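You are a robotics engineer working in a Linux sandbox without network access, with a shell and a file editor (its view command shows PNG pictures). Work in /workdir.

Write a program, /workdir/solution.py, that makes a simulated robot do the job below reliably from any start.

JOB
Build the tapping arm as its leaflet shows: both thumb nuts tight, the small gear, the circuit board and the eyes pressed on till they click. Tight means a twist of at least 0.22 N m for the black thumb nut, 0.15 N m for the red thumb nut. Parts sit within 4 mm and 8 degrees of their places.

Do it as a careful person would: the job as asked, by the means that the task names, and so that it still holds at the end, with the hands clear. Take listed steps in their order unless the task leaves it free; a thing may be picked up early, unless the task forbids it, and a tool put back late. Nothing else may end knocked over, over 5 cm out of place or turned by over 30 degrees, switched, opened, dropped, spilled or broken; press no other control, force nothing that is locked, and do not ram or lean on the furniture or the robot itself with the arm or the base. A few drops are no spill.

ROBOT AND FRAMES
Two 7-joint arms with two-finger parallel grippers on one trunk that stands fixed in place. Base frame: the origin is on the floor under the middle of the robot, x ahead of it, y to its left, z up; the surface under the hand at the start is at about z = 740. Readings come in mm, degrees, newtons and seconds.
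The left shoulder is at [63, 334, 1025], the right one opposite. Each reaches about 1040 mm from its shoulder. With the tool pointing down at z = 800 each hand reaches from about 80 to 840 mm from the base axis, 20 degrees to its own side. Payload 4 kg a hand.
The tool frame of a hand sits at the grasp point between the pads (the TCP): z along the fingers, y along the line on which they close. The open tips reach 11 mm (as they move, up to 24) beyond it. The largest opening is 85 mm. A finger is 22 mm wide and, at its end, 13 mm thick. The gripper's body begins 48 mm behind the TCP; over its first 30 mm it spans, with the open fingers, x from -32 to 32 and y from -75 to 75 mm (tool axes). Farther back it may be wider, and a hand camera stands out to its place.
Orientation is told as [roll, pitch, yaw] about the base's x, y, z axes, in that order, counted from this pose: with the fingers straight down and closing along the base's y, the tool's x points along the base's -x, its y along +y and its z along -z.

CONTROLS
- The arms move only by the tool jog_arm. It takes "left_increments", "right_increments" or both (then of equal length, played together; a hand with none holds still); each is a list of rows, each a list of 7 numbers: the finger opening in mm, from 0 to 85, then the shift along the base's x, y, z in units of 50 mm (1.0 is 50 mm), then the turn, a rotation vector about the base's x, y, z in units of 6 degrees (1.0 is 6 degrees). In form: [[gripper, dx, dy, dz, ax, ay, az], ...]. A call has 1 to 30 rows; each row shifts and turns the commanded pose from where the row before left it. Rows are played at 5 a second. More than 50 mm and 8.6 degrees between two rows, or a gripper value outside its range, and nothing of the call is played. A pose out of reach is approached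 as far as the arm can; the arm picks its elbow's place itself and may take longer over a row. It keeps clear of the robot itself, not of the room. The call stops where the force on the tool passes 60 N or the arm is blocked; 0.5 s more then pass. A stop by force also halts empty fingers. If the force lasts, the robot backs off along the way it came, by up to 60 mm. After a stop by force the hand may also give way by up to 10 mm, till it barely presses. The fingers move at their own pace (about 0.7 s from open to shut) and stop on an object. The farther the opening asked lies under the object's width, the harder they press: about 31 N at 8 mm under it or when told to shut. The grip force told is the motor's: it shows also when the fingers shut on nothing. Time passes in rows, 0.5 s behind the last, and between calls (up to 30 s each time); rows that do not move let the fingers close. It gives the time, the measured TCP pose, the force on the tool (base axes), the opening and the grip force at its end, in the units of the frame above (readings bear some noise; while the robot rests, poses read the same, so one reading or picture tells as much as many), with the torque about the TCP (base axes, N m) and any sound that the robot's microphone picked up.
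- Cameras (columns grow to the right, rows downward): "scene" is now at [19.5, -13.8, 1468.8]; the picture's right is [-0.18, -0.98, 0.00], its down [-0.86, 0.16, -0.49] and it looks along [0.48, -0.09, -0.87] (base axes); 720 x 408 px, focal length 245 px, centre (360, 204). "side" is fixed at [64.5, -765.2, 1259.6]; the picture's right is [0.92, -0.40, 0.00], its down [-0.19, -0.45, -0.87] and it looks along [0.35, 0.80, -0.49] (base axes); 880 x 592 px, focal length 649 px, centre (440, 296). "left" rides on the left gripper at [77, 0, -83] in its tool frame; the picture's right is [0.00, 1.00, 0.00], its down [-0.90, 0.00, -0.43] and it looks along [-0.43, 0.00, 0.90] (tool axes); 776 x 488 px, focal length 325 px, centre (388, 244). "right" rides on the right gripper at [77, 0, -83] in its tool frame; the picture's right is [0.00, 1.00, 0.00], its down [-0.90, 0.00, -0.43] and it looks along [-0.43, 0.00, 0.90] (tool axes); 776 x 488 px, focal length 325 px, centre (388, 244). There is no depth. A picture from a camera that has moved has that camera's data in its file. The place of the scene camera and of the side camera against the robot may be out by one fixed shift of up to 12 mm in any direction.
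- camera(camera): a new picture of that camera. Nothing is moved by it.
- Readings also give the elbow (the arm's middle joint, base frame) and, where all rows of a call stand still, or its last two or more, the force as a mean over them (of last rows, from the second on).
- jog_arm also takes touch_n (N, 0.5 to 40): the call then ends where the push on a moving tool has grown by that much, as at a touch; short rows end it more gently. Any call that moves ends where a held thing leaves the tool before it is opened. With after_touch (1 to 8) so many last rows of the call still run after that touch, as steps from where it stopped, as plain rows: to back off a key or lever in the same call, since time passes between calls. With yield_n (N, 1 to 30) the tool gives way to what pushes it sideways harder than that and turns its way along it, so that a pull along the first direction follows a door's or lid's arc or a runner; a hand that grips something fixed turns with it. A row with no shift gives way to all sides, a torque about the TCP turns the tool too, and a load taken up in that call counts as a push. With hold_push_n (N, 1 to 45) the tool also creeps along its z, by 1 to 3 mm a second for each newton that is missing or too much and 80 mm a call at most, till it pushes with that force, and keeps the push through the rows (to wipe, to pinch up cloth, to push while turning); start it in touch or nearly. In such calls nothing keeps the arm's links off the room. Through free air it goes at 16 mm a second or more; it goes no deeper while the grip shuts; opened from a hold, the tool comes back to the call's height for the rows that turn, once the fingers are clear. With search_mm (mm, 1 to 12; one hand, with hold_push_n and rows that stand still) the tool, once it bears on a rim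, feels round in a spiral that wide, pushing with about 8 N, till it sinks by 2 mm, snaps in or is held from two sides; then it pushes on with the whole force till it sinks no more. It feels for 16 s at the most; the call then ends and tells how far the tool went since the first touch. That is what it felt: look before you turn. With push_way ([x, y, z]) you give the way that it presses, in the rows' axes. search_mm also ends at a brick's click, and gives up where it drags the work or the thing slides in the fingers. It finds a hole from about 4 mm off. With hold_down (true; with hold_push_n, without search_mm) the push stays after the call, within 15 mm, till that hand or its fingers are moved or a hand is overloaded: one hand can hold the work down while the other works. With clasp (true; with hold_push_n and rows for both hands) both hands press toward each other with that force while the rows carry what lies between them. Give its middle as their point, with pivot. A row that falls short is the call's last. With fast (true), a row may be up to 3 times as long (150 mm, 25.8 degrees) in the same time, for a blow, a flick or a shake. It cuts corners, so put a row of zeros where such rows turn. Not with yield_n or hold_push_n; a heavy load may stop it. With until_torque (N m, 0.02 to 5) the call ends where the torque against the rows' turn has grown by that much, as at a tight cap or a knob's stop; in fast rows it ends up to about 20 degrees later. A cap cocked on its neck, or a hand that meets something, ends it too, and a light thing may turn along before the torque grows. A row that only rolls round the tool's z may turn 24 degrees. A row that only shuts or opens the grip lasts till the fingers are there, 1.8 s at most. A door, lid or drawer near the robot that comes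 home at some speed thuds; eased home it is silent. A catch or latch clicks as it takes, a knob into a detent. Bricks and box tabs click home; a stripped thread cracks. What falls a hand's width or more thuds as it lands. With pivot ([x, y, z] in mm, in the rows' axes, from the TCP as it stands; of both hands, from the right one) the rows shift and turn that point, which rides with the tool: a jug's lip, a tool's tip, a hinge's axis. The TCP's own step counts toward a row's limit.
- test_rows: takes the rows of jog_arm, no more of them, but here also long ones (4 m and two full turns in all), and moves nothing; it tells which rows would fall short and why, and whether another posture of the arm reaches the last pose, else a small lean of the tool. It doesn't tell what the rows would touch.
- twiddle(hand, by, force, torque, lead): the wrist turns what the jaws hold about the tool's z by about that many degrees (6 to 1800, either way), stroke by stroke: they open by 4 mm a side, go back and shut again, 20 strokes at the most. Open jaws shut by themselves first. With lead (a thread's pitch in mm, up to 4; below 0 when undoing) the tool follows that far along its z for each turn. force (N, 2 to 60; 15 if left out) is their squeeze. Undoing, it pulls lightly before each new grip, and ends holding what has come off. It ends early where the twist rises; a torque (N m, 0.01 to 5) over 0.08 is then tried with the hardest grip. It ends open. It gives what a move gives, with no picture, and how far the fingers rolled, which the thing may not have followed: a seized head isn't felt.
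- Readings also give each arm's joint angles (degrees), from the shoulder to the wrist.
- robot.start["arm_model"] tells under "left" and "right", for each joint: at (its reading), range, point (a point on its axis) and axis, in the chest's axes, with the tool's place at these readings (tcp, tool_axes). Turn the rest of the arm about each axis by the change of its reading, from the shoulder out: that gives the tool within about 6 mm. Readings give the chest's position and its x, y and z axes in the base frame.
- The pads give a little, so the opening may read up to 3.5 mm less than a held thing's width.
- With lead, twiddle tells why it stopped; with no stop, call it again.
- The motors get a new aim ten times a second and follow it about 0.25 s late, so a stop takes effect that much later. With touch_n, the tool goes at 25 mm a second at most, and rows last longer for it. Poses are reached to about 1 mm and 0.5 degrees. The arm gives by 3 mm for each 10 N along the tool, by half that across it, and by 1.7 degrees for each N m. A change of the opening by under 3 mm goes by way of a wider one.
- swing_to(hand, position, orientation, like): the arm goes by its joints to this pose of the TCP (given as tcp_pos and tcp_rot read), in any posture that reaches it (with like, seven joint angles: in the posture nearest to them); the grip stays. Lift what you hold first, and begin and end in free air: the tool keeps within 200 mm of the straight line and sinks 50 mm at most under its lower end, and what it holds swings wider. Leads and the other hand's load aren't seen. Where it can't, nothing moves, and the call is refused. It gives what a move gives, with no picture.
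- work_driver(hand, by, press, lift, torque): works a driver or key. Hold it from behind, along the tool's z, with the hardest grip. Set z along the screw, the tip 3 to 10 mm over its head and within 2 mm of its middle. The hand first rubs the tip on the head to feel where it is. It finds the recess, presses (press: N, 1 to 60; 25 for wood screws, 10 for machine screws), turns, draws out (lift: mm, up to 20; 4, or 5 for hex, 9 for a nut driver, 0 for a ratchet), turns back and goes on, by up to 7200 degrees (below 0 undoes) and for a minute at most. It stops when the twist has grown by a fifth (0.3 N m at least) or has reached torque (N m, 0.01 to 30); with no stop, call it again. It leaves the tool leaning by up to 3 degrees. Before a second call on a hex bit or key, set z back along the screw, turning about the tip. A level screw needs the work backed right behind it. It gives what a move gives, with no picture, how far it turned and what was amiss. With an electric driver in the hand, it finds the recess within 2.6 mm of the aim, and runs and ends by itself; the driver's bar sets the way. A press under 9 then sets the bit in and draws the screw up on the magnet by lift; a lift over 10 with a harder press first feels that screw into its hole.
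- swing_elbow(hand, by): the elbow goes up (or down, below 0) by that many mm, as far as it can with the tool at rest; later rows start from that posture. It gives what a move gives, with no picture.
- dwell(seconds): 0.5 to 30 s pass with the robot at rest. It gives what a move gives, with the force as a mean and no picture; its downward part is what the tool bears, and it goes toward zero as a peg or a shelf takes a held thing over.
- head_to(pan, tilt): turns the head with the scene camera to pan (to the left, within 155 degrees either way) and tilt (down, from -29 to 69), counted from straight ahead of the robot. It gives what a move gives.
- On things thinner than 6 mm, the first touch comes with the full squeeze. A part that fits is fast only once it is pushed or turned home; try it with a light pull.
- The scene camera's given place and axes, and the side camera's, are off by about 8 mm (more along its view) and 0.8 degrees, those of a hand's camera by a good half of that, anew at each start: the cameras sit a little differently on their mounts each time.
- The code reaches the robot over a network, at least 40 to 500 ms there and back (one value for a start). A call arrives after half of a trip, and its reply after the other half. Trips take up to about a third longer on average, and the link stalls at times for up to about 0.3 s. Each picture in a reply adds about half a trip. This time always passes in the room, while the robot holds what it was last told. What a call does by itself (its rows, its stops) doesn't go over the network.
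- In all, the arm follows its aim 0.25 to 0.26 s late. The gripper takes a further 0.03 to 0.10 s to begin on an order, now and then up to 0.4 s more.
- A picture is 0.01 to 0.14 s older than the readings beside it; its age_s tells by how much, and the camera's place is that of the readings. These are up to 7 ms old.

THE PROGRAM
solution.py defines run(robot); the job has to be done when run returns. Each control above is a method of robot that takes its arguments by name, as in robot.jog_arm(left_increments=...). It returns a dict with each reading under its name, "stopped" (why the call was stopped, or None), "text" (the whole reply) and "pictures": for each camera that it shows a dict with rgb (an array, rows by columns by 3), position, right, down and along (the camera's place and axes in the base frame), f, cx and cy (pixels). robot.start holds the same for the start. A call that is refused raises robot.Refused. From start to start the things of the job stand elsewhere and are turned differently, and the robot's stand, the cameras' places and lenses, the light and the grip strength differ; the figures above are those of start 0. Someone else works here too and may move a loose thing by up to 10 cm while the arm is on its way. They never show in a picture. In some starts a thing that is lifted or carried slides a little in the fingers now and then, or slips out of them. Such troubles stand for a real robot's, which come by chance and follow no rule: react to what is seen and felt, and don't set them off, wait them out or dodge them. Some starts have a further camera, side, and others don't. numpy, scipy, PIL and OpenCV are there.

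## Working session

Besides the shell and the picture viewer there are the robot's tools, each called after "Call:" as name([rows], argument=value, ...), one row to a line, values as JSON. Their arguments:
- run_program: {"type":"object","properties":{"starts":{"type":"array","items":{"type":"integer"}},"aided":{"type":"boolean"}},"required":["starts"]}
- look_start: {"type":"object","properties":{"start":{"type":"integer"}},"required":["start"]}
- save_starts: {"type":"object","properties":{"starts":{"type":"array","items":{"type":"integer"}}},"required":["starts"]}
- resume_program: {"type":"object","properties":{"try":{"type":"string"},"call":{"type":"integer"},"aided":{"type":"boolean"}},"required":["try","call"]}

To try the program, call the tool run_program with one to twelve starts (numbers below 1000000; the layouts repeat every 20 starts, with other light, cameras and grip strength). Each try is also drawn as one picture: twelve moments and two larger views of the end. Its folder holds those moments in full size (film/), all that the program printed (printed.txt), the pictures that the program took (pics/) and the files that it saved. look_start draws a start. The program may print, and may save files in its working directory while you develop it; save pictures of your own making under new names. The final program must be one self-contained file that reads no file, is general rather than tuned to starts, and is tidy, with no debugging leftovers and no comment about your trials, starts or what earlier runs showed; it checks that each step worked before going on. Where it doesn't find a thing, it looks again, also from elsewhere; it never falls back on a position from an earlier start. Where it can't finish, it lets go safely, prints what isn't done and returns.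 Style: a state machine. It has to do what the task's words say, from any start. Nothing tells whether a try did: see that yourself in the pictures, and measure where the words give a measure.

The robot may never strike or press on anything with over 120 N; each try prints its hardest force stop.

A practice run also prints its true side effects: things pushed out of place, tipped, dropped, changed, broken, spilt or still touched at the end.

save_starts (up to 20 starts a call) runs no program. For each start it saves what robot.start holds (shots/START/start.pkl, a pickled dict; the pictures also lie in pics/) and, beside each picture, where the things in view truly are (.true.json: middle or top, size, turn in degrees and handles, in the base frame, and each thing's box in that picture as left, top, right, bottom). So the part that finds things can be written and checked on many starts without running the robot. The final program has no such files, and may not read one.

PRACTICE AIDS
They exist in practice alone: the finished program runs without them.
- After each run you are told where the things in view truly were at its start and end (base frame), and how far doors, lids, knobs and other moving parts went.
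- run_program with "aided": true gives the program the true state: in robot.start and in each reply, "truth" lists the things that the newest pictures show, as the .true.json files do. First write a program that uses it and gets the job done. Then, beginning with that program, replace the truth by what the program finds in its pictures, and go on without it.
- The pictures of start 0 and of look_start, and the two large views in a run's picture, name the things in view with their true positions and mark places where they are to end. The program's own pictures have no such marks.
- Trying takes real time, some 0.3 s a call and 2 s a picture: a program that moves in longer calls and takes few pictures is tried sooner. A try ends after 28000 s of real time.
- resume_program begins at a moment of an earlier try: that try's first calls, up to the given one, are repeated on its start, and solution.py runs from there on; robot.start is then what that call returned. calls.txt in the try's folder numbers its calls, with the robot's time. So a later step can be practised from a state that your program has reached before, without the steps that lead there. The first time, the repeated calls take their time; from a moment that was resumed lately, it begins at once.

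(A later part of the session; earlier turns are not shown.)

```bash
cd /workdir && cat src/50_view* src/55_colour*
```

```text
# --------------------------------------------------------------------------
# Pictures, and fitting shapes to their edges
# --------------------------------------------------------------------------

CAMERA_ON_TOOL = pose(LENS, [[0, -0.9028, -0.43], [1, 0, 0], [0, -0.43, 0.9028]])


class Camera:
    """What is known of one camera: how it is off on its mount, and how wood looks in it."""

    def __init__(self, name):
        self.name, self.mount, self.wood = name, pose(), None


class View:
    """One picture. A hand's camera is placed from the `tool` pose; `opening` is that of its jaws."""

    def __init__(self, camera, picture, tool=None, opening=None):
        self.camera, self.rgb = camera, np.asarray(picture["rgb"])
        axes = np.array([picture[key] for key in ("right", "down", "along")], float).T
        position = picture["position"] if tool is None else apply(tool, LENS)
        self.given = pose(position, Rotation.from_matrix(axes).as_matrix())
        self.focal, self.centre = float(picture["f"]), np.float32([picture["cx"], picture["cy"]]) - 0.5
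        self.size = np.array(self.rgb.shape[1::-1])
        self.open = np.full(self.rgb.shape[:2], 255, np.uint8)
        if tool is not None:
            knuckles = [((-20, 20), (s * (opening / 2 - 5), s * 60), (-70, tip_reach(opening) - 50)) for s in (-1, 1)]
            for limits in finger_boxes(opening) + knuckles:
                corners = apply(inverse(CAMERA_ON_TOOL), list(itertools.product(*limits)))
                corners[:, 2] = np.maximum(corners[:, 2], 5)
                fill(self.open, self.pixels(apply(inverse(camera.mount), corners)), 0)

    @property
    def pose(self):
        return self.given @ self.camera.mount

    @property
    def eye(self):
        return self.pose[:3, 3]

    def slopes(self):
        soft = cv2.GaussianBlur(np.sqrt(self.rgb + np.float32(6)) * 20, (0, 0), 0.6)
        return [cv2.Scharr(soft, -1, 1 - k, k).astype(np.int16) for k in (0, 1)]

    def colours(self):
        free = cv2.erode(self.open, np.ones((5, 5)))
        return {name: (like * free).astype(np.uint8) for name, like in likenesses(self.rgb, self.camera.wood)}

    def pixels(self, local):
        scale = self.focal / np.maximum(local[..., 2], 1.0)
        return np.stack([local[..., k] * scale + self.centre[k] for k in (0, 1)], -1)

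    def project(self, points):
        return self.pixels(apply(inverse(self.pose), points))

    def on_level(self, pixels, z):
        """Where the rays through the pixels meet the height z."""
        pixels = np.asarray(pixels, float)
        rays = np.concatenate([(pixels - self.centre) / self.focal, np.ones_like(pixels[..., :1])], -1)
        rays = rays @ self.pose[:3, :3].T
        return self.eye + rays * (z - self.eye[2]) / np.minimum(rays[..., 2:], -1e-3)

    def shows(self, pixels, border=4):
        """Which pixels lie in the picture and beside the fingers."""
        cell = np.clip(np.rint(pixels), 0, self.size - 1).astype(int)
        inside = ((pixels > border) & (pixels < self.size - 1 - border)).all(-1)
        return inside & (self.open[cell[..., 1], cell[..., 0]] > 0)

    def nearest_edges(self, pixels, normals, reach):
        """How far along each normal the best edge lies, and how clear it is (0 to 1)."""
        steps = np.arange(-reach - 0.5, reach + 0.51, 0.5)
        grid = (pixels[:, None] + normals[:, None] * steps[:, None]).astype(np.float32)
        slope = sum(cv2.remap(self.slopes[k], grid, None, cv2.INTER_CUBIC) * normals[:, k, None, None]
                    for k in (0, 1))
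        slope = np.linalg.norm(slope, axis=2) / 32
        before, at, after = slope[:, :-2], slope[:, 1:-1], slope[:, 2:]
        merit = at * np.exp(-(steps[1:-1] / reach) ** 2) * ((at >= before) & (at >= after))
        best = np.arange(len(pixels)), merit.argmax(1)
        bend = np.minimum((before - 2 * at + after)[best], -1e-6)
        offset = steps[1:-1][best[1]] + 0.25 * np.clip((before - after)[best] / bend, -2, 2)
        return offset, np.clip((at[best] - 1.5) / 5, 0, 1) * (merit[best] > 0)


def fill(image, pixels, value):
    hull = cv2.convexHull(np.rint(np.clip(pixels, -3000, 3000) * 16).astype(np.int32))
    cv2.fillConvexPoly(image, hull, value, shift=4)


def visible_edges(view, shape, T, others):
    """Points on the shape's edges (its own frame) that the view shows, and their tangents."""
    eye = apply(inverse(T), view.eye)
    points, tangents, beside = shape.edges(eye)
    keep = view.shows(view.project(apply(T, points)))
    keep &= np.linalg.norm(np.cross(unit(points - eye), tangents), axis=1) > 0.3
    keep[keep] = ~shape.hides(beside[keep], eye) & ~hidden(apply(T, beside[keep]), view.eye, others)
    return points[keep], tangents[keep]


def edge_terms(view, points, tangents, T, reach):
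    """Offsets and weights of edge points, and how the offsets change with the shape's
    pose and with the camera's mount."""
    to_camera = inverse(view.pose) @ T
    local = apply(to_camera, points)
    pixels = view.pixels(local)
    normals = unit(view.pixels(apply(to_camera, points + 0.1 * tangents)) - pixels)[:, ::-1] * [1, -1]
    offsets, clear = view.nearest_edges(pixels, normals, reach)
    by_point = np.c_[normals, -(normals * local[:, :2]).sum(1) / local[:, 2]] * view.focal / local[:, 2:]
    by_body = by_point @ to_camera[:3, :3]
    rates = np.c_[by_body, np.radians(np.cross(points, by_body)), -by_point, -np.radians(np.cross(local, by_point))]
    return offsets, clear / (1 + (offsets / (0.35 * reach)) ** 2) ** 2, rates


@dataclasses.dataclass
class Fit:
    """A fitted pose, the share of the edges that were found there, and how far each coordinate is in doubt."""

    pose: np.ndarray
    support: float
    doubt: np.ndarray


def nudges(**spans):
    """All combinations of the values given for the coordinates x, y, z, roll, pitch and yaw."""
    return np.array(list(itertools.product(*(spans.get(key, [0.0]) for key in ("x", "y", "z", "roll", "pitch", "yaw")))))


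def fit_edges(views, shape, start, freedom, others=(), axes=np.eye(4), trials=nudges(),
              reaches=(4, 3, 3, 2, 2, 1.5, 1.5), mount_freedom=(0,) * 6):
    """Moves the shape till its edges lie on those in the views, and keeps the best of the trials.
    `freedom` tells how far it may be off in the six coordinates of `axes`, a frame on the shape.
    With `mount_freedom` the camera is adjusted too."""
    sigma, back = np.r_[freedom, mount_freedom], inverse(axes)
    prior = np.diag(1 / np.maximum(sigma, 1e-4) ** 2)
    edges = [(view, *visible_edges(view, shape, start, others)) for view in views]
    edges = [(view, apply(back, p), t @ axes[:3, :3]) for view, p, t in edges if len(p) > 8]
    camera, best = views[0].camera, Fit(start, 0.0, sigma[:6])
    for trial in trials if edges else ():
        T, moved = nudged(start @ axes, trial), np.r_[trial, np.zeros(6)]
        for reach in reaches:
            offsets, weights, rates = map(np.concatenate, zip(*(edge_terms(*seen, T, reach) for seen in edges)))
            normal = rates.T * weights @ rates + prior
            step = np.linalg.solve(normal, rates.T @ (weights * offsets) - prior @ moved) * (sigma > 0)
            T, moved = nudged(T, step[:6]), moved + step
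            if step[6:].any():
                camera.mount = nudged(camera.mount, step[6:])
        if weights.mean() > best.support:
            best = Fit(T @ back, weights.mean(), np.sqrt(np.diag(np.linalg.inv(normal)))[:6])
    return best


# --------------------------------------------------------------------------
# Finding shapes by their colours. A tint is (log red/green, log blue/green,
# log brightness), counted from that of the bench's wood.
# --------------------------------------------------------------------------

USUAL_WOOD, COLOURLESS = np.array([0.28, -0.46]), np.array([-0.15, 0.26])
# The hue's direction from colourless, its tolerance, and the strength from which it counts.
HUES = {"red": (-10, 18, 0.45), "orange": (-54, 11, 0.6), "yellow": (-80, 12, 0.55), "brass": (-75, 12, 0.52),
        "green": (-135, 22, 0.3), "teal": (178, 20, 0.3), "blue": (118, 24, 0.22), "purple": (60, 20, 0.3),
        "brown": (-50, 16, 0.38), "wood": (-65, 15, 0.235)}


def ramp(values, zero, one):
    return np.clip((values - zero) / (one - zero), 0, 1)


def tints(rgb):
    red, green, blue = cv2.split(np.log(cv2.GaussianBlur(rgb.astype(np.float32), (0, 0), 0.6) + 4))
    return np.dstack([red - green, blue - green, (red + green + blue) / 3])


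def learn_wood(views, around, reach):
    """Takes the camera's tint of wood from the bench round a place."""
    steps = np.linspace(-reach, reach, 60)
    points = np.array([(around[0] + x, around[1] + y, TABLE) for x in steps for y in steps])
    found = []
    for view in views:
        pixels = view.project(points)
        found.append(tints(view.rgb)[tuple(np.rint(pixels[view.shows(pixels)]).astype(int).T[::-1])])
    found, wood = np.vstack(found), USUAL_WOOD
    for tolerance in (0.14, 0.1, 0.08, 0.08):
        alike = found[np.linalg.norm(found[:, :2] - wood[:2], axis=1) < tolerance]
        if len(alike) < 30:
            return False
        wood = np.median(alike[alike[:, 2] >= np.percentile(alike[:, 2], 20)], 0)
    views[0].camera.wood = wood
    return True


def likenesses(rgb, wood):
    """Each colour's name, and how much each pixel looks like it (0 to 1)."""
    tint = tints(rgb) - np.float32(wood + [*COLOURLESS, 0])
    hue, strength, light = np.degrees(np.arctan2(tint[..., 1], tint[..., 0])), np.hypot(tint[..., 0], tint[..., 1]), tint[..., 2]
    for name, (middle, tolerance, least) in HUES.items():
        like = ramp(np.abs(wrap(hue - middle)), 1.5 * tolerance, 0.7 * tolerance) * ramp(strength, 0.8 * least, 1.2 * least)
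        if name == "wood":
            like *= ramp(light, -0.7, -0.3)
            yield "paper", 1 - like
        yield name, like
    yield "black", ramp(light, 0.15, -0.55) * ramp(strength + 0.25 * np.minimum(light + 0.8, 0), 0.3, 0.17)
    yield "steel", ramp(strength, 0.65, 0.45)
    yield "white", ramp(strength, 0.25, 0.14) * ramp(light, -0.8, -0.3)
    yield "grey", ramp(strength, 0.25, 0.14) * ramp(light, -1.3, -0.8) * ramp(light, 0.25, 0.05)


def painted_probes(view, shape, T, others):
    """Points on and round the shape's outline in the view. Gives (colour, points, weight) for each
    of its colours and, with a weight below zero, for the rim in which its main colour has to end."""
    corners = [apply(T, solid.corners) for solid in shape.solids]
    to_camera = inverse(view.pose)
    if apply(to_camera, np.vstack(corners))[:, 2].min() < 25:
        return []
    pixels = [view.pixels(apply(to_camera, c)) for c in corners]
    low, high = np.vstack(pixels).min(0), np.vstack(pixels).max(0)
    pitch = max(0.7, math.sqrt(np.prod(high - low)) / 22)
    low, size = low - 6 * pitch, np.minimum((high - low) / pitch + 13, 200).astype(int)
    colours = list(dict.fromkeys(solid.colour for solid in shape.solids))
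    fine = np.zeros(4 * size[::-1], np.uint8)
    for k in np.argsort([c[:, 2].max() for c in corners]):
        fill(fine, (pixels[k] - low) * 4 / pitch, 1 + colours.index(shape.solids[k].colour))
    label = fine[::4, ::4].copy()
    gap = cv2.distanceTransform((fine == 0).astype(np.uint8), cv2.DIST_L2, 3)[::4, ::4] / 4 - 1 / pitch
    label[(gap > 0) & (gap <= 3)] = 255
    cells = np.argwhere(label)
    points = view.on_level(low + pitch * cells[:, ::-1], apply(T, shape.solids[0].centre)[2])
    label, free = label[tuple(cells.T)], ~hidden(points, view.eye, others)
    shares = np.sqrt(np.bincount(label, minlength=256)[1:len(colours) + 1])
    groups = [(k + 1, colour, share) for k, (colour, share) in enumerate(zip(colours, shares / shares.sum()))]
    return [(colour, points[(label == k) & free], share / (label == k).sum())
            for k, colour, share in groups + [(255, colours[0], -1.0)] if (label == k).any()]


def border_probes(view, shape, T, others):
    """The like for a large flat sheet: points just within and just beyond its border."""
    points, _, outward = along_outline(shape.solids[0].outline(), 0, 15)
    free = ~hidden(apply(T, points), view.eye, others)
    return [(shape.solids[0].colour, apply(T, np.vstack([(points - side * gap * outward)[free] for gap in (2, 6, 13)])),
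             side / (3 * len(points))) for side in (1, -1)]


def sample(image, pixels):
    return cv2.remap(image, pixels.astype(np.float32), None, cv2.INTER_LINEAR) / np.float32(255)


def agreement(views, shape, T, shifts, others, probes):
    """For each shift of the shape: how well the colours agree, and the share that is in sight."""
    gain, seen = np.zeros((2, len(shifts))), np.zeros((2, len(shifts)))
    for view in views:
        to_camera = inverse(view.pose)
        moves = (shifts @ to_camera[:3, :3].T).astype(np.float32)[:, None]
        for colour, points, weight in probes(view, shape, T, others):
            if len(points):
                pixels = view.pixels(apply(to_camera, points).astype(np.float32) + moves)
                gain[int(weight < 0)] += weight * sample(view.colours[colour], pixels).sum(1)
                seen[int(weight < 0)] += abs(weight) * sample(view.open, pixels).sum(1)
    return (gain / np.maximum(seen, 0.4)).sum(0), seen[0]


def verdict(views, shape, T, others=()):
    """The agreement of colours with the shape just there, and the share of it that is in sight."""
    score, seen = agreement(views, shape, T, np.zeros((1, 3)), others, painted_probes)
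    return score[0], seen[0]


def turned(T, angle):
    return pose(T[:3, 3], pose(yaw=angle)[:3, :3] @ T[:3, :3])


def match(views, shape, guess, reach, swing, others=(), depth=False, probes=painted_probes):
    """The best agreement of colours within `reach` mm and `swing` degrees of the guess, and its
    pose. With `depth` the shape may also come nearer to the camera or go farther from it."""
    step = min(15.0, 400 / shape.radius)
    grid = np.array([(x, y, 0) for x in np.linspace(-1, 1, 9) for y in np.linspace(-1, 1, 9)])
    if depth:
        grid = np.vstack([grid + k * unit(views[0].eye - guess[:3, 3]) for k in (0, -0.3, 0.3, -0.6, 0.6)])
    while True:
        options, count = [], math.ceil(swing / step - 0.01)
        for angle in step * np.arange(-count, count + 1):
            scores, _ = agreement(views, shape, turned(guess, angle), reach * grid, others, probes)
            options.append((scores.max(), shifted(turned(guess, angle), reach * grid[scores.argmax()])))
        score, guess = max(options, key=lambda option: option[0])
        if reach < 4:
            return score, guess
        reach, swing, step = reach / 3, min(swing, 0.8 * step), step / 2.5


def patches(views, shape, z, low, high, count, screens=()):
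    """Places at height z, between two corners, where the shape's main colour stands out most."""
    main = shape.solids[0]
    cell = main.half[:2].min() / 3
    xs, ys = (np.arange(a, b, cell) for a, b in zip(low, high))
    grid = np.stack(np.broadcast_arrays(xs[:, None], ys, z + main.centre[2] + main.half[2] / 2), -1)
    plan, seen = np.zeros((2, len(xs), len(ys)), np.float32)
    for view in views:
        pixels, free = view.project(grid), np.ones_like(view.open)
        for screen, T in screens:
            corners = apply(inverse(view.pose) @ T, screen.corners)
            fill(free, view.pixels(corners), 0)
        plan += sample(view.colours[main.colour] * free, pixels)
        seen += sample(view.open * free, pixels)
    plan /= np.maximum(seen, 1)
    wide = shape.radius / cell + 1
    steps = np.arange(-int(wide) - 3, int(wide) + 4)
    far = np.hypot(steps[:, None], steps)
    core, rim = np.exp(-far / 3) * (far < wide - 1), (far > wide) & (far < wide + 3)
    standing_out = cv2.filter2D(plan, -1, core / core.sum() - 1.6 * rim / rim.sum(), borderType=cv2.BORDER_REPLICATE)
    places = []
    while len(places) < count and standing_out.max() > 0.08:
        i, j = np.unravel_index(standing_out.argmax(), plan.shape)
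        places.append(pose((xs[i], ys[j], z)))
        cv2.circle(standing_out, (int(j), int(i)), int(1.5 * wide), 0, -1)
    return places


def best_views(views, shape, T, others, count):
    """The views that show the place most fully and from nearest."""
    merits = [verdict([view], shape, T, others)[1] for view in views]
    order = np.argsort([-merit * (1 - np.linalg.norm(view.eye - T[:3, 3]) / 2000) for merit, view in zip(merits, views)])
    return [views[k] for k in order[:count] if merits[k] > 0.3]
```

```bash
cd /workdir && cat src/58_place*
```

```text
# --------------------------------------------------------------------------
# What is known of the workplace, and how pictures add to it
# --------------------------------------------------------------------------

LIKELY, CLEAR = 0.45, 0.22
ON_A_LEVEL = (3, 3, 0, 0, 0, 5)
UNKNOWN_THINGS = Shape([box(BENCH_DEPTH + 40, 1500, 0, 100, "wood", (BENCH_DEPTH / 2, -730))])
PLATE_ONLY = Shape(BASE.solids[:1])


class Part:
    """A part of the kit. Its pose is None while it is not known where it is."""

    def __init__(self, step):
        self.step, self.name, self.kind = step, step.name, KINDS[step.name]
        self.shape, self.colour = self.kind.shape, self.kind.shape.solids[0].colour
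        self.pose = self.lead = None
        self.fitted, self.refuted, self.failures = False, [], []
        # The tapper waits in a block: how deep it is in there, and the height of its underside.
        self.socket, self.foot = (35, TABLE + 5) if self.name == "tapper" else (0, TABLE)

    def lose(self):
        """It is not where it was; that place is the lead for the search."""
        self.lead, self.pose = np.r_[self.pose[:2, 3], TABLE], None
        self.refuted.append(self.lead[:2])


class Workplace:
    def __init__(self):
        self.bench = self.leaflet = self.base = self.block = None
        self.parts = [Part(step) for step in STEPS]
        self.rough = True

    def part(self, name):
        return next(part for part in self.parts if part.name == name)

    def seat(self, part):
        """The upright pose of a part under the mouth of its guide."""
        step = part.step
        parent = self.base if step.parent == "base" else self.part(step.parent).pose
        mouth = parent @ shifted(step.seat, (0, 0, step.entry))
        return pose(mouth[:3, 3] - (0, 0, step.entry), yaw=yaw_of(mouth))

    def things(self, *without):
        """Shapes and poses of the loose things on the bench."""
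        found = [(part.shape, part.pose) for part in self.parts] + [(BASE, self.base), (BLOCK, self.block)]
        return [(shape, T) for shape, T in found if T is not None and not any(T is other for other in without)]

    @property
    def face(self):
        return FACE, self.leaflet @ FACE_ON_LEAFLET

    def screens(self, *without):
        """All that may hide something from a camera."""
        return self.things(*without) + [self.face]

    def relief(self, *without):
        bodies = self.things(*without) + [(SURROUNDINGS, self.bench), (LEAFLET, self.leaflet)]
        if self.rough:
            bodies += [(LEAFLET, shifted(self.leaflet, (-20, y, 0))) for y in (-20, 20)]
        if self.rough or self.part("tapper").pose is None:
            bodies.append((UNKNOWN_THINGS, self.bench))
        return Relief(bodies)

    def move_base(self, T):
        for part in self.parts:
            if part.fitted:
                part.pose = T @ inverse(self.base) @ part.pose
        self.base = T

    def read_overview(self, view):
        """Finds base, bench and leaflet roughly, in a picture of the whole bench."""
        if not learn_wood([view], (500, 0), 330):
            return False
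        found = [match([view], BASE, T, 45, 180) for T in patches([view], BASE, TABLE, (150, -500), (950, 500), 3)]
        base_score, base = max(found, key=lambda option: option[0], default=(0, None))
        if base_score < 0.6:
            return False
        _, bench = match([view], BENCH, pose(base[:3, 3] + [-200, 400, 0]), 300, 0)
        bench_score, bench = match([view], BENCH, bench, 40, 0, probes=border_probes)
        _, face = match([view], FACE, shifted(bench, (380, -400, 0)) @ FACE_ON_LEAFLET, 120, 0, [(BASE, base)])
        face_score, face = match([view], FACE, face, 25, 6, [(BASE, base)], probes=border_probes)
        self.base, self.bench, self.leaflet = base, bench, face @ inverse(FACE_ON_LEAFLET)
        return min(bench_score, face_score) > 0.2

    def calibrate(self, views):
        """Finds the base and the camera's place on its mount, from one hand's pictures of the base."""
        camera, guess, corners = views[0].camera, self.base, BASE.solids[0].corners[4:]
        camera.mount = pose()
        if not learn_wood(views, guess[:2, 3], 250):
            return False
        views = [view for view in views if verdict([view], BASE, guess)[1] > 0.5]
        found = [(view, *match([view], BASE, guess, 36, 5, depth=True)) for view in views]
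        found = [(view, view.project(apply(T, corners))) for view, score, T in found if score > LIKELY]
        if len(found) < 3:
            return False

        def misfit(x):
            camera.mount = nudged(pose(), x[6:])
            errors = [view.project(apply(nudged(guess, x[:6]), corners)) - pixels for view, pixels in found]
            return np.r_[np.ravel(errors) / 2, x / [30, 30, 1e-3, 1e-3, 1e-3, 5, 5, 5, 8, 0.6, 0.6, 0.6]]

        x = np.zeros(12)
        for _ in range(3):
            rates = np.array([misfit(x + step) - misfit(x) for step in 1e-3 * np.eye(12)]).T / 1e-3
            x = x - np.linalg.lstsq(rates, misfit(x), rcond=None)[0]
        camera.mount = nudged(pose(), x[6:])
        fit = fit_edges([view for view, _ in found], BASE, nudged(guess, x[:6]), (3, 3, 0, 0, 0, 1),
                        reaches=(6, 5, 4, 4, 3, 3, 2, 2, 2, 1.5, 1.5, 1.5), mount_freedom=(4, 4, 8, 0.5, 0.5, 0.5))
        if fit.support < CLEAR:
            return False
        if self.rough:
            shift = fit.pose[:3, 3] - guess[:3, 3]
            self.bench, self.leaflet = shifted(self.bench, shift), shifted(self.leaflet, shift)
        self.base = fit.pose
        return True

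    def read_room(self, views):
        """Finds leaflet and bench exactly."""
        others = [(BASE, self.base)]
        face_score, face = match(views, *self.face, 25, 3, others, probes=border_probes)
        bench_score, bench = match(views, BENCH, self.bench, 30, 0, others + [(FACE, face)], probes=border_probes)
        if min(face_score, bench_score) > 0.3:
            self.leaflet, self.bench, self.rough = face @ inverse(FACE_ON_LEAFLET), bench, False
        return not self.rough

    def candidates(self, views, part):
        """Scores and poses of what might be that part."""
        shape, others, corner = part.shape, self.screens(), self.bench[:2, 3]
        screens = [self.face, (PLATE_ONLY, self.base)]
        count = 7 if part.colour in ("white", "black") else 4
        for guess in patches(views, shape, part.foot, corner + [0, -980], corner + [BENCH_DEPTH, 0], count, screens):
            best = best_views(views, shape, guess, others, 3)
            if best:
                score, T = match(best[:1], shape, guess, 0.6 * shape.radius + 5, part.kind.period / 2, others)
                score = score > 0.3 and np.mean([match([view], shape, T, 3.9, 0, others)[0] for view in best])
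                if score > 0.3:
                    fit = fit_lying(best[0], part.kind, T, others)
                    yield math.sqrt(score * fit.support), fit.pose

    def identify(self, views):
        """Looks for the parts whose places are not known. No two of them get the same place."""
        missing = [part for part in self.parts if part.pose is None]
        places, options = [], {}
        for name, part in {part.name: part for part in missing}.items():
            for score, T in self.candidates(views, part):
                if score < 0.4 or any(shape.distance(apply(inverse(P), apply(T, part.shape.middle))) < 2
                                         for shape, P in self.things(self.block)):
                    continue
                near = [np.linalg.norm(T[:2, 3] - place) < 12 for place in places]
                if not any(near):
                    places.append(T[:2, 3])
                key = name, (near + [True]).index(True)
                score *= 0.7 ** sum(np.linalg.norm(T[:2, 3] - place) < 8 for place in part.refuted)
                options[key] = max(options.get(key, (0, None)), (score, T), key=lambda option: option[0])
        table = np.array([[options.get((part.name, k), (0,))[0] for k in range(len(places))] for part in missing])
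        for row, column in zip(*linear_sum_assignment(table.reshape(len(missing), len(places)), maximize=True)):
            if table[row, column] > 0:
                missing[row].pose, missing[row].lead = options[missing[row].name, column][1], None
        tapper = self.part("tapper")
        if tapper in missing and tapper.pose is not None:
            self.block = match(views, BLOCK, pose((*tapper.pose[:2, 3], TABLE)), 2, 45, self.screens(self.block))[1]

    def review(self, view):
        """Notes the loose parts that are gone from where the view shows their places."""
        for part in self.parts:
            if part.pose is not None and not part.fitted:
                others = self.screens(part.pose, self.block)
                near = np.linalg.norm(view.eye - part.pose[:3, 3]) < 260
                if near and verdict([view], part.shape, part.pose, others)[1] > 0.9:
                    if match([view], part.shape, part.pose, 4.5, 0, others)[0] < 0.15:
                        part.lose()

    def pinpoint(self, view, part):
        """Measures a loose part in a picture from close by. False if it is not about where it was."""
        others = self.screens(part.pose, self.block)
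        score, T = match([view], part.shape, part.pose, 10, 12 if part.kind.period else 0, others)
        twins = [twin for twin in self.parts
                 if twin is not part and twin.colour == part.colour and twin.kind.teeth and part.kind.teeth]
        fit, *rivals = (fit_lying(view, each.kind, T, others) for each in [part] + twins)
        if score > 0.3 and fit.support > max([CLEAR] + [rival.support for rival in rivals]):
            part.pose = fit.pose
            return True
        for each in [part] + twins if score > 0.3 else [part]:
            if each.pose is not None and not each.fitted:
                each.lose()
        return False

    def track_base(self, view):
        """Brings the base's pose up to date from a picture from close by."""
        others = self.screens(self.base)
        fit = fit_edges([view], BASE, self.base, (2, 2, 0, 0, 0, 1), others,
                        trials=nudges(x=(0, -3, 3), y=(0, -3, 3)), reaches=(6, 4, 3, 2, 2, 1.5, 1.5))
        found = fit.support > CLEAR and verdict([view], BASE, fit.pose, others)[0] > 0.3
        if found:
            self.move_base(fit.pose)
        return found

    def find_base(self, view):
        """The like from farther off, for a base that has been moved."""
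        score, T = match([view], BASE, self.base, 130, 45, [self.face])
        if score > 0.3:
            self.move_base(T)
        return score > 0.3 and self.track_base(view)

    def track_fitted(self, view, part):
        """The like for a part that has been put on; the forearm may swing and droop on its pin."""
        loose = part.name == "forearm"
        axes = pose((-37.5, 0, 7)) if loose else pose()
        freedom = (0.5, 0.5, 0.5, 1, 3, 6) if loose else (1.5, 1.5, 0.2, 0, 0, 3)
        trials = nudges(yaw=(0, -2, 2, -4, 4, -7, 7), pitch=(0, 3, -3)) if loose else nudges(yaw=tooth_turns(part.kind))
        others = self.screens(part.pose)
        fit = fit_edges([view], part.shape, part.pose, freedom, others, axes, trials)
        found = fit.support + 0.2 * verdict([view], part.shape, fit.pose, others)[0] > 0.32
        if found:
            part.pose = fit.pose
        return found

    def track_held(self, view, part, tool, grip):
        """The like for the part in the jaws. False if it has slid down between the pads, or is not seen there."""
        starts = [shifted(part.pose, (0, 0, -slide)) for slide in (0, 6, 9, 12)]
        freedom, pinch = (1, 0.3, 0.5, 0.5, 2, 10 if part.kind.teeth else 1), (0, 0, tip_reach(grip.width) - 8)
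        fits = [fit_edges([view], part.shape, T, freedom, (), inverse(T) @ tool @ pose(pinch),
                          nudges(x=(0, -2, 2), yaw=tooth_turns(part.kind))) for T in starts]
        best = max(fits, key=lambda fit: fit.support)
        if best.support > CLEAR:
            part.pose = best.pose
        return best.support > CLEAR and best is fits[0]


def tooth_turns(kind):
    """Turns that between them bring a toothed outline near to any position of its teeth."""
    return list(np.linspace(-180, 180, 4, endpoint=False) / kind.teeth) if kind.teeth else [0.0]


def fit_lying(view, kind, T, others):
    """The best fit of a part that lies about at T, whichever way round."""
    turns = tooth_turns(kind) + ([180] if kind.period == 360 else [])
    trials = nudges(x=(0, -1.5, 1.5), y=(0, -1.5, 1.5))
    return max((fit_edges([view], kind.shape, turned(T, turn_), ON_A_LEVEL, others, trials=trials) for turn_ in turns),
               key=lambda fit: fit.support)
```

```bash
cd /workdir && cat src/60_job*
```

```text
# --------------------------------------------------------------------------
# The job, as a state machine: each state is a method that returns the next
# --------------------------------------------------------------------------

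PARKING = {side: unwound(side, (260, 620 * sign, 1100, 100 * sign, 0)) for side, sign in SIDES.items()}
# Places on the bench, from its near left corner, at which each hand looks.
SIGHTS = {"left": [(120, -130), (350, -90)], "right": [(120, -720), (360, -690)]}
PATIENCE = 12


class Setback(Exception):
    """Something did not go as planned; the job goes on from what is known."""


class Defeat(Exception):
    """The job cannot be finished."""


class Job:
    def __init__(self, robot):
        self.link, self.place = Link(robot), Workplace()
        self.arms = {side: Arm(self.link, side) for side in SIDES}
        self.cameras = {name: Camera(name) for name in ("scene", *SIDES)}
        # The part in work, its grasp, its pose in the jaws, where it came from, and where
        # it is to be set down if it does not go to its seat.
        self.part = self.grasp = self.held = self.origin = self.spot = None
        self.setbacks, self.misses, self.beaten = 0, 0, False

    def run(self, state=None):
        state = state or self.prepare
        while state:
            try:
                state = self.enter(state)
            except Exception as trouble:
                print(f"{state.__name__}: {trouble}")
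                self.setbacks += 1
                if self.beaten or state == self.withdraw:
                    state = self.report if state == self.withdraw else self.withdraw
                elif isinstance(trouble, Defeat) or self.setbacks > PATIENCE:
                    state = self.give_up
                else:
                    state = self.recover

    def enter(self, state):
        return state()

    # ---- Means that the states share

    @property
    def arm(self):
        return self.arms[self.grasp.side]

    def check(self, stopped):
        if stopped:
            raise Setback(stopped)

    def route(self, arm, goal, opening=0):
        loaded = self.held is not None and arm is self.arm
        load = apply(self.held, self.part.shape.underside) if loaded else None
        relief = self.place.relief(self.part.pose) if loaded else self.place.relief()
        return find_route(arm.side, arm.stance, goal, relief, max(arm.width, opening), load)

    def follow(self, arm, goal, opening=None):
        """Takes a hand, and what it holds, along a clear route. False if there is none."""
        route = self.route(arm, goal, opening or 0)
        if route is None or not arm.reaches(route):
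            return False
        self.check(arm.move(route[0]) or arm.move(*route[1:], opening=opening, rest=1))
        return True

    def travel(self, arm, goal, opening=None):
        """The same, with the other hand out of the way, and by way of the home posture if need be."""
        for other in self.arms.values():
            if other is not arm and goal is not PARKING[arm.side]:
                self.park(other)
        if (arm.wound_up and self.held is None) or not self.follow(arm, goal, opening):
            if not self.follow(arm, HOMES[arm.side]):
                arm.shift((0, 0, max(0, 1000 - arm.stance[2])))
            self.check(arm.swing_home())
            if not self.follow(arm, goal, opening):
                raise Setback("there is no clear way")

    def park(self, arm):
        if np.linalg.norm((arm.stance - PARKING[arm.side])[:3]) > 20:
            self.travel(arm, PARKING[arm.side])

    def look(self, arm):
        if self.held is not None:
            self.part.pose = self.arm.tool @ self.held
        picture = self.link.call("camera", camera=arm.side)["pictures"][arm.side]
        return View(self.cameras[arm.side], picture, arm.tool, arm.width)

    def look_at(self, arm, target, distance, twist=None, aside=0.0):
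        """A list with a view of the target, empty if the hand cannot get one."""
        stances = viewpoints(arm.side, target, distance, self.place.relief(), [self.place.face], aside)
        if twist is not None:
            stances = stances[np.abs(twist_of(arm.side, stances) - twist) < 35]
        for stance in stances[:3]:
            if self.route(arm, stance, 85):
                self.travel(arm, stance, 85 if self.held is None else None)
                return [self.look(arm)]
        return []

    # ---- States: getting to know the workplace

    def prepare(self):
        """Both hands go up, into an elbow-up posture and out of the head's view."""
        for side, arm in self.arms.items():
            arm.move(at_height(arm.stance, HOMES[side][2]), opening=85)
            self.check(arm.swing_home() or arm.move(PARKING[side]))
        return self.overview

    def overview(self):
        for aim in (None, (0, 55), (-20, 48), (20, 48)):
            if aim:
                self.link.call("head_to", pan=aim[0], tilt=aim[1])
            picture = self.link.call("camera", camera="scene")["pictures"]["scene"]
            if self.place.read_overview(View(self.cameras["scene"], picture)):
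                return self.survey
        raise Defeat("the base, the bench or the leaflet is not to be seen")

    def survey(self):
        """Each hand's camera is calibrated on the base; then the parts are looked for in all its pictures."""
        place, views = self.place, []
        for side, arm in self.arms.items():
            own = []
            for k, twist in enumerate((60, 120, 180, 180, 240, 300)[::SIDES[side]]):
                own += self.look_at(arm, apply(place.base, (0, 0, 25)), 270, twist, 90 * (-1) ** k)
            for x, y in SIGHTS[side]:
                own += self.look_at(arm, apply(place.bench, (x, y, 0)), 330)
            if not own or not place.calibrate(own):
                raise Setback(f"the {side} hand's camera did not find the base")
            views += own
        if not place.read_room(views):
            raise Setback("the leaflet or the bench was not found again")
        place.identify(views)
        return self.choose

    def search(self):
        """Looks for lost parts round their last places, then for the needed one all over the bench."""
        place = self.place
        for part in place.parts:
            if part.lead is not None:
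                lead, part.lead = part.lead, None
                for side in sorted(SIDES, key=lambda side: -SIDES[side] * lead[1]):
                    views = self.look_at(self.arms[side], lead, 280, aside=60) if part.pose is None else []
                    if views:
                        place.review(views[0])
                        place.identify(views)
        for twist, side in itertools.product((None, 100, 260), SIDES):
            for x, y in [(130, -400 + 100 * SIDES[side])] + SIGHTS[side]:
                if self.part.pose is not None:
                    return self.choose
                views = self.look_at(self.arms[side], apply(place.bench, (x, y, 0)), 280, twist)
                if views:
                    place.identify(views)
        raise Defeat(f"the {self.part.name} is not to be found")

    # ---- States: fetching a part

    def choose(self):
        """Takes the leaflet's next part and plans how to carry it, if need be by way of a free spot."""
        place = self.place
        if self.beaten:
            return self.withdraw
        self.grasp, self.part = None, next((part for part in place.parts if not part.fitted), None)
        if self.part is None:
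            return self.withdraw
        if place.part("tapper").pose is None:
            self.part = place.part("tapper")
        part = self.part
        if part.pose is None or any(other.lead is not None for other in place.parts):
            return self.search
        self.grasp, self.spot = Planner(part, place.relief(part.pose), place.seat(part)).plan(place.bench)
        if self.grasp is None:
            raise Defeat(f"no hand can take the {part.name} to its place")
        return self.approach

    def approach(self):
        """Looks at the part from just above it; it may have been moved meanwhile."""
        part, grasp, arm = self.part, self.grasp, self.arm
        self.travel(arm, grasp.pick + HOVER * UP, min(85, grasp.grip.width + PLAY_AT_PICK))
        view, before = self.look(arm), part.pose
        found = self.place.pinpoint(view, part)
        self.place.review(view)
        if not found or any(other.lead is not None for other in self.place.parts):
            raise Setback("a part is not where it was")
        turn_ = wrap(yaw_of(part.pose) - yaw_of(before), part.kind.period) if part.kind.period else 0.0
        if np.linalg.norm(part.pose[:2, 3] - before[:2, 3]) > 6 or abs(turn_) > 10:
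            return self.choose
        grasp.pick = grip_stance(grasp.grip, part.pose, grasp.pick[3] + turn_, grasp.pick[4])
        return self.take

    def take(self):
        part, grasp, arm = self.part, self.grasp, self.arm
        above = min(part.shape.high[2] - grasp.grip.floor + 6, 30)
        self.check(arm.move(grasp.pick + (above + 10) * UP, pace=15) or arm.move(grasp.pick + above * UP, pace=5)
                   or arm.move(grasp.pick, pace=3, touch_n=5))
        arm.set_jaws(0)
        if not self.gripping():
            raise Setback(f"the jaws did not close on the {part.name}")
        self.held, self.origin, self.misses = centred(inverse(arm.tool) @ part.pose, grasp.grip), part.pose, 0
        return self.carry

    def gripping(self):
        return -4 < self.arm.width - self.grasp.grip.width < 2.5

    # ---- States: putting it on

    def goal(self):
        return self.place.seat(self.part) if self.spot is None else self.spot

    def target(self):
        """The stance that brings the held part to its goal."""
        return delivery(self.part.kind, self.held, self.goal(), self.grasp.place[3])

    def gap(self):
        return self.arm.stance[2] - self.target()[2]

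    def entry(self):
        return self.part.step.entry if self.spot is None else self.part.socket

    def carry(self):
        part = self.part
        stance = best_delivery(self.grasp, part.kind, self.held, self.goal(), self.place.relief(part.pose))
        if stance is not None:
            self.grasp.place = stance
        elif self.spot is None:
            return self.take_back
        self.travel(self.arm, self.target() + (self.entry() + ABOVE_ENTRY) * UP)
        return self.align if self.spot is None else self.set_down

    def take_back(self):
        """The part goes back to where it was, to be taken anew."""
        self.spot, self.grasp.place = self.origin, self.grasp.pick
        return self.carry

    def set_down(self):
        self.arm.shift((0, 0, -self.gap() - 5), pace=1.5, touch_n=3)
        if self.part.socket:
            self.sink(10)
        return self.release

    def measure(self):
        """Measures the part in the jaws, and its seat, in one picture. Tells whether the part
        sits as it did, and gives the view if the base is in it about where it was."""
        part, place, arm = self.part, self.place, self.arm
        view = self.look(arm)
        steady = place.track_held(view, part, arm.tool, self.grasp.grip)
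        self.held = inverse(arm.tool) @ part.pose
        if not place.track_base(view):
            return steady, None
        if part.step.parent != "base":
            place.track_fitted(view, place.part(part.step.parent))
        return steady, view

    def align(self):
        steady, view = self.measure()
        if view is None:
            return self.find_base
        if not steady and not self.part.socket:
            self.misses = 2
            raise Setback(f"the {self.part.name} has slid in the jaws")
        self.check(self.arm.home_in(self.target() + (self.entry() + (4 if steady else 8)) * UP))
        return self.lower

    def find_base(self):
        self.rise(ABOVE_ENTRY + 50)
        for twist in (None, 100, 260):
            views = self.look_at(self.arm, self.place.base[:3, 3], 330, twist)
            if views and self.place.find_base(views[0]):
                self.misses -= 1
                raise Setback("the base is not where it was")
        raise Defeat("the base is not to be found")

    def sink(self, to_gap, leeway=2.5):
        """Goes down to that gap or till the part touches; where it stops short, it feels for the way in."""
        for feel in (True, True, False):
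            self.arm.shift((0, 0, max(to_gap - 12, -4) - self.gap()), pace=1.5, touch_n=3)
            if self.gap() <= to_gap or self.link.clicked:
                return
            if feel:
                self.arm.push(6, search_mm=min(3 + 2 * max(self.misses, 0), 8))
        if self.gap() > to_gap + leeway:
            raise Setback(f"the {self.part.name} stopped {self.gap():.1f} mm short")

    def lower(self):
        self.link.sounds.clear()
        if self.part.name == "tapper":
            return self.thread_through
        self.sink(self.part.step.rest[1] + 1.5)
        return self.release if self.link.clicked else self.verify

    def thread_through(self):
        """The tapper goes into the forearm's hole, swings the forearm over the cup, and goes down into that."""
        arm = self.arm
        self.sink(48)
        error = apply(self.place.base, (*CUP, 0)) - (arm.tool @ self.held)[:3, 3]
        self.check(arm.shift((*error[:2], 0), pace=1))
        self.sink(5, leeway=5)
        return self.verify

    def verify(self):
        """Before the jaws open: the part has to be seen at its seat."""
        part, step = self.part, self.part.step
        _, view = self.measure()
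        if view is None:
            return self.find_base
        error = (part.pose - self.goal())[:3, 3] - (0, 0, np.clip(self.gap(), *step.rest))
        if np.linalg.norm(np.cross(error, unit(part.pose[:3, 3] - view.eye))) > (6 if part.socket else 3.5):
            raise Setback(f"the {part.name} is not at its seat")
        return self.press if step.clicks else self.tighten if step.thread else self.release

    def press(self):
        for newtons in (6, 10, 14, 18, 22, 26):
            if not self.link.clicked:
                self.arm.push(newtons, rows=4, yield_n=3)
        self.arm.push(1)
        if not self.link.clicked:
            raise Setback(f"the {self.part.name} did not click")
        return self.release

    def tighten(self):
        """Turns the nut down till it is tight. One that binds early, or never takes, comes off again."""
        step, arm = self.part.step, self.arm
        needed, rolled, tight = 360 * step.thread / step.lead, 0.0, False
        for _ in range(10):
            if not tight and rolled < needed + 900:
                reply = self.link.call("twiddle", hand=arm.side, by=720, torque=step.torque, lead=step.lead)
                rolled += abs(reply["fingers rolled"])
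                tight = "torque asked for" in (reply["stopped"] or "")
        if tight and (needed - rolled) * step.lead / 360 < 2.5:
            return self.release
        if tight:
            self.link.call("twiddle", hand=arm.side, by=-min(rolled + 360, 1800), lead=-step.lead)
        arm.set_jaws(0)
        raise Setback(f"the {step.name} did not take its thread")

    def release(self):
        part, arm = self.part, self.arm
        arm.set_jaws(max(arm.width, self.grasp.grip.width + PLAY_AT_PLACE))
        if self.spot is None and part.step.clicks and not self.link.clicked:
            arm.set_jaws(0)
            raise Setback(f"the {part.name} came off again")
        part.pose = pose(self.goal()[:3, 3], yaw=yaw_of(arm.tool @ self.held))
        self.held, part.fitted = None, self.spot is None
        self.check(arm.shift((0, 0, HOVER), pace=12))
        return self.confirm if part.fitted else self.choose

    def confirm(self):
        """The part has to have stayed at its seat; it is looked at from other sides if that is in doubt."""
        part, place, arm = self.part, self.place, self.arm
        for twist in (None, 180, 90, 270):
            for view in self.look_at(arm, part.pose[:3, 3], 200, twist) if twist else [self.look(arm)]:
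                if (place.track_base(view) or place.find_base(view)) and place.track_fitted(view, part):
                    self.setbacks = 0
                    return self.choose
        part.fitted = False
        part.lose()
        raise Setback(f"the {part.name} has not stayed at its seat")

    # ---- States: setbacks and the end

    def rise(self, above_entry):
        self.arm.shift((0, 0, max(0, self.entry() + above_entry - self.gap())), pace=8)

    def recover(self):
        """Gets the hand clear, and goes on with what it holds or begins the part anew."""
        if self.place.rough:
            return self.prepare if self.place.base is None else self.overview
        if self.grasp is None:
            return self.choose
        part, arm = self.part, self.arm
        if self.held is not None and arm.width < 3:
            part.pose, self.held = arm.tool @ self.held, None
            part.lose()
        if self.held is None:
            if part.pose is not None:
                part.failures.append(self.grasp)
            arm.set_jaws(max(arm.width, self.grasp.grip.width + PLAY_AT_PICK))
            arm.shift((0, 0, 30))
            return self.choose
        self.rise(ABOVE_ENTRY)
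        self.misses += 1
        if self.misses > (4 if part.socket else 1) or not self.gripping():
            return self.take_back
        return self.carry

    def give_up(self):
        self.beaten = True
        if self.held is None or self.arm.width < 3:
            return self.withdraw
        self.rise(ABOVE_ENTRY)
        return self.take_back

    def withdraw(self):
        """Both hands go clear; what one of them still holds is first lowered onto whatever is under it."""
        for arm in self.arms.values():
            if arm.opening == 0:
                if arm.width > 3:
                    arm.shift((0, 0, TABLE - arm.stance[2]), pace=3, touch_n=3)
                arm.set_jaws(arm.width + PLAY_AT_PLACE)
                arm.shift((0, 0, HOVER))
        self.held = None
        for arm in self.arms.values():
            self.park(arm)
        return self.report

    def report(self):
        missing = [part.name for part in self.place.parts if not part.fitted]
        print("Not done: " + ", ".join(missing) if missing else "The tapping arm is built.")


def run(robot):
    Job(robot).run()
```

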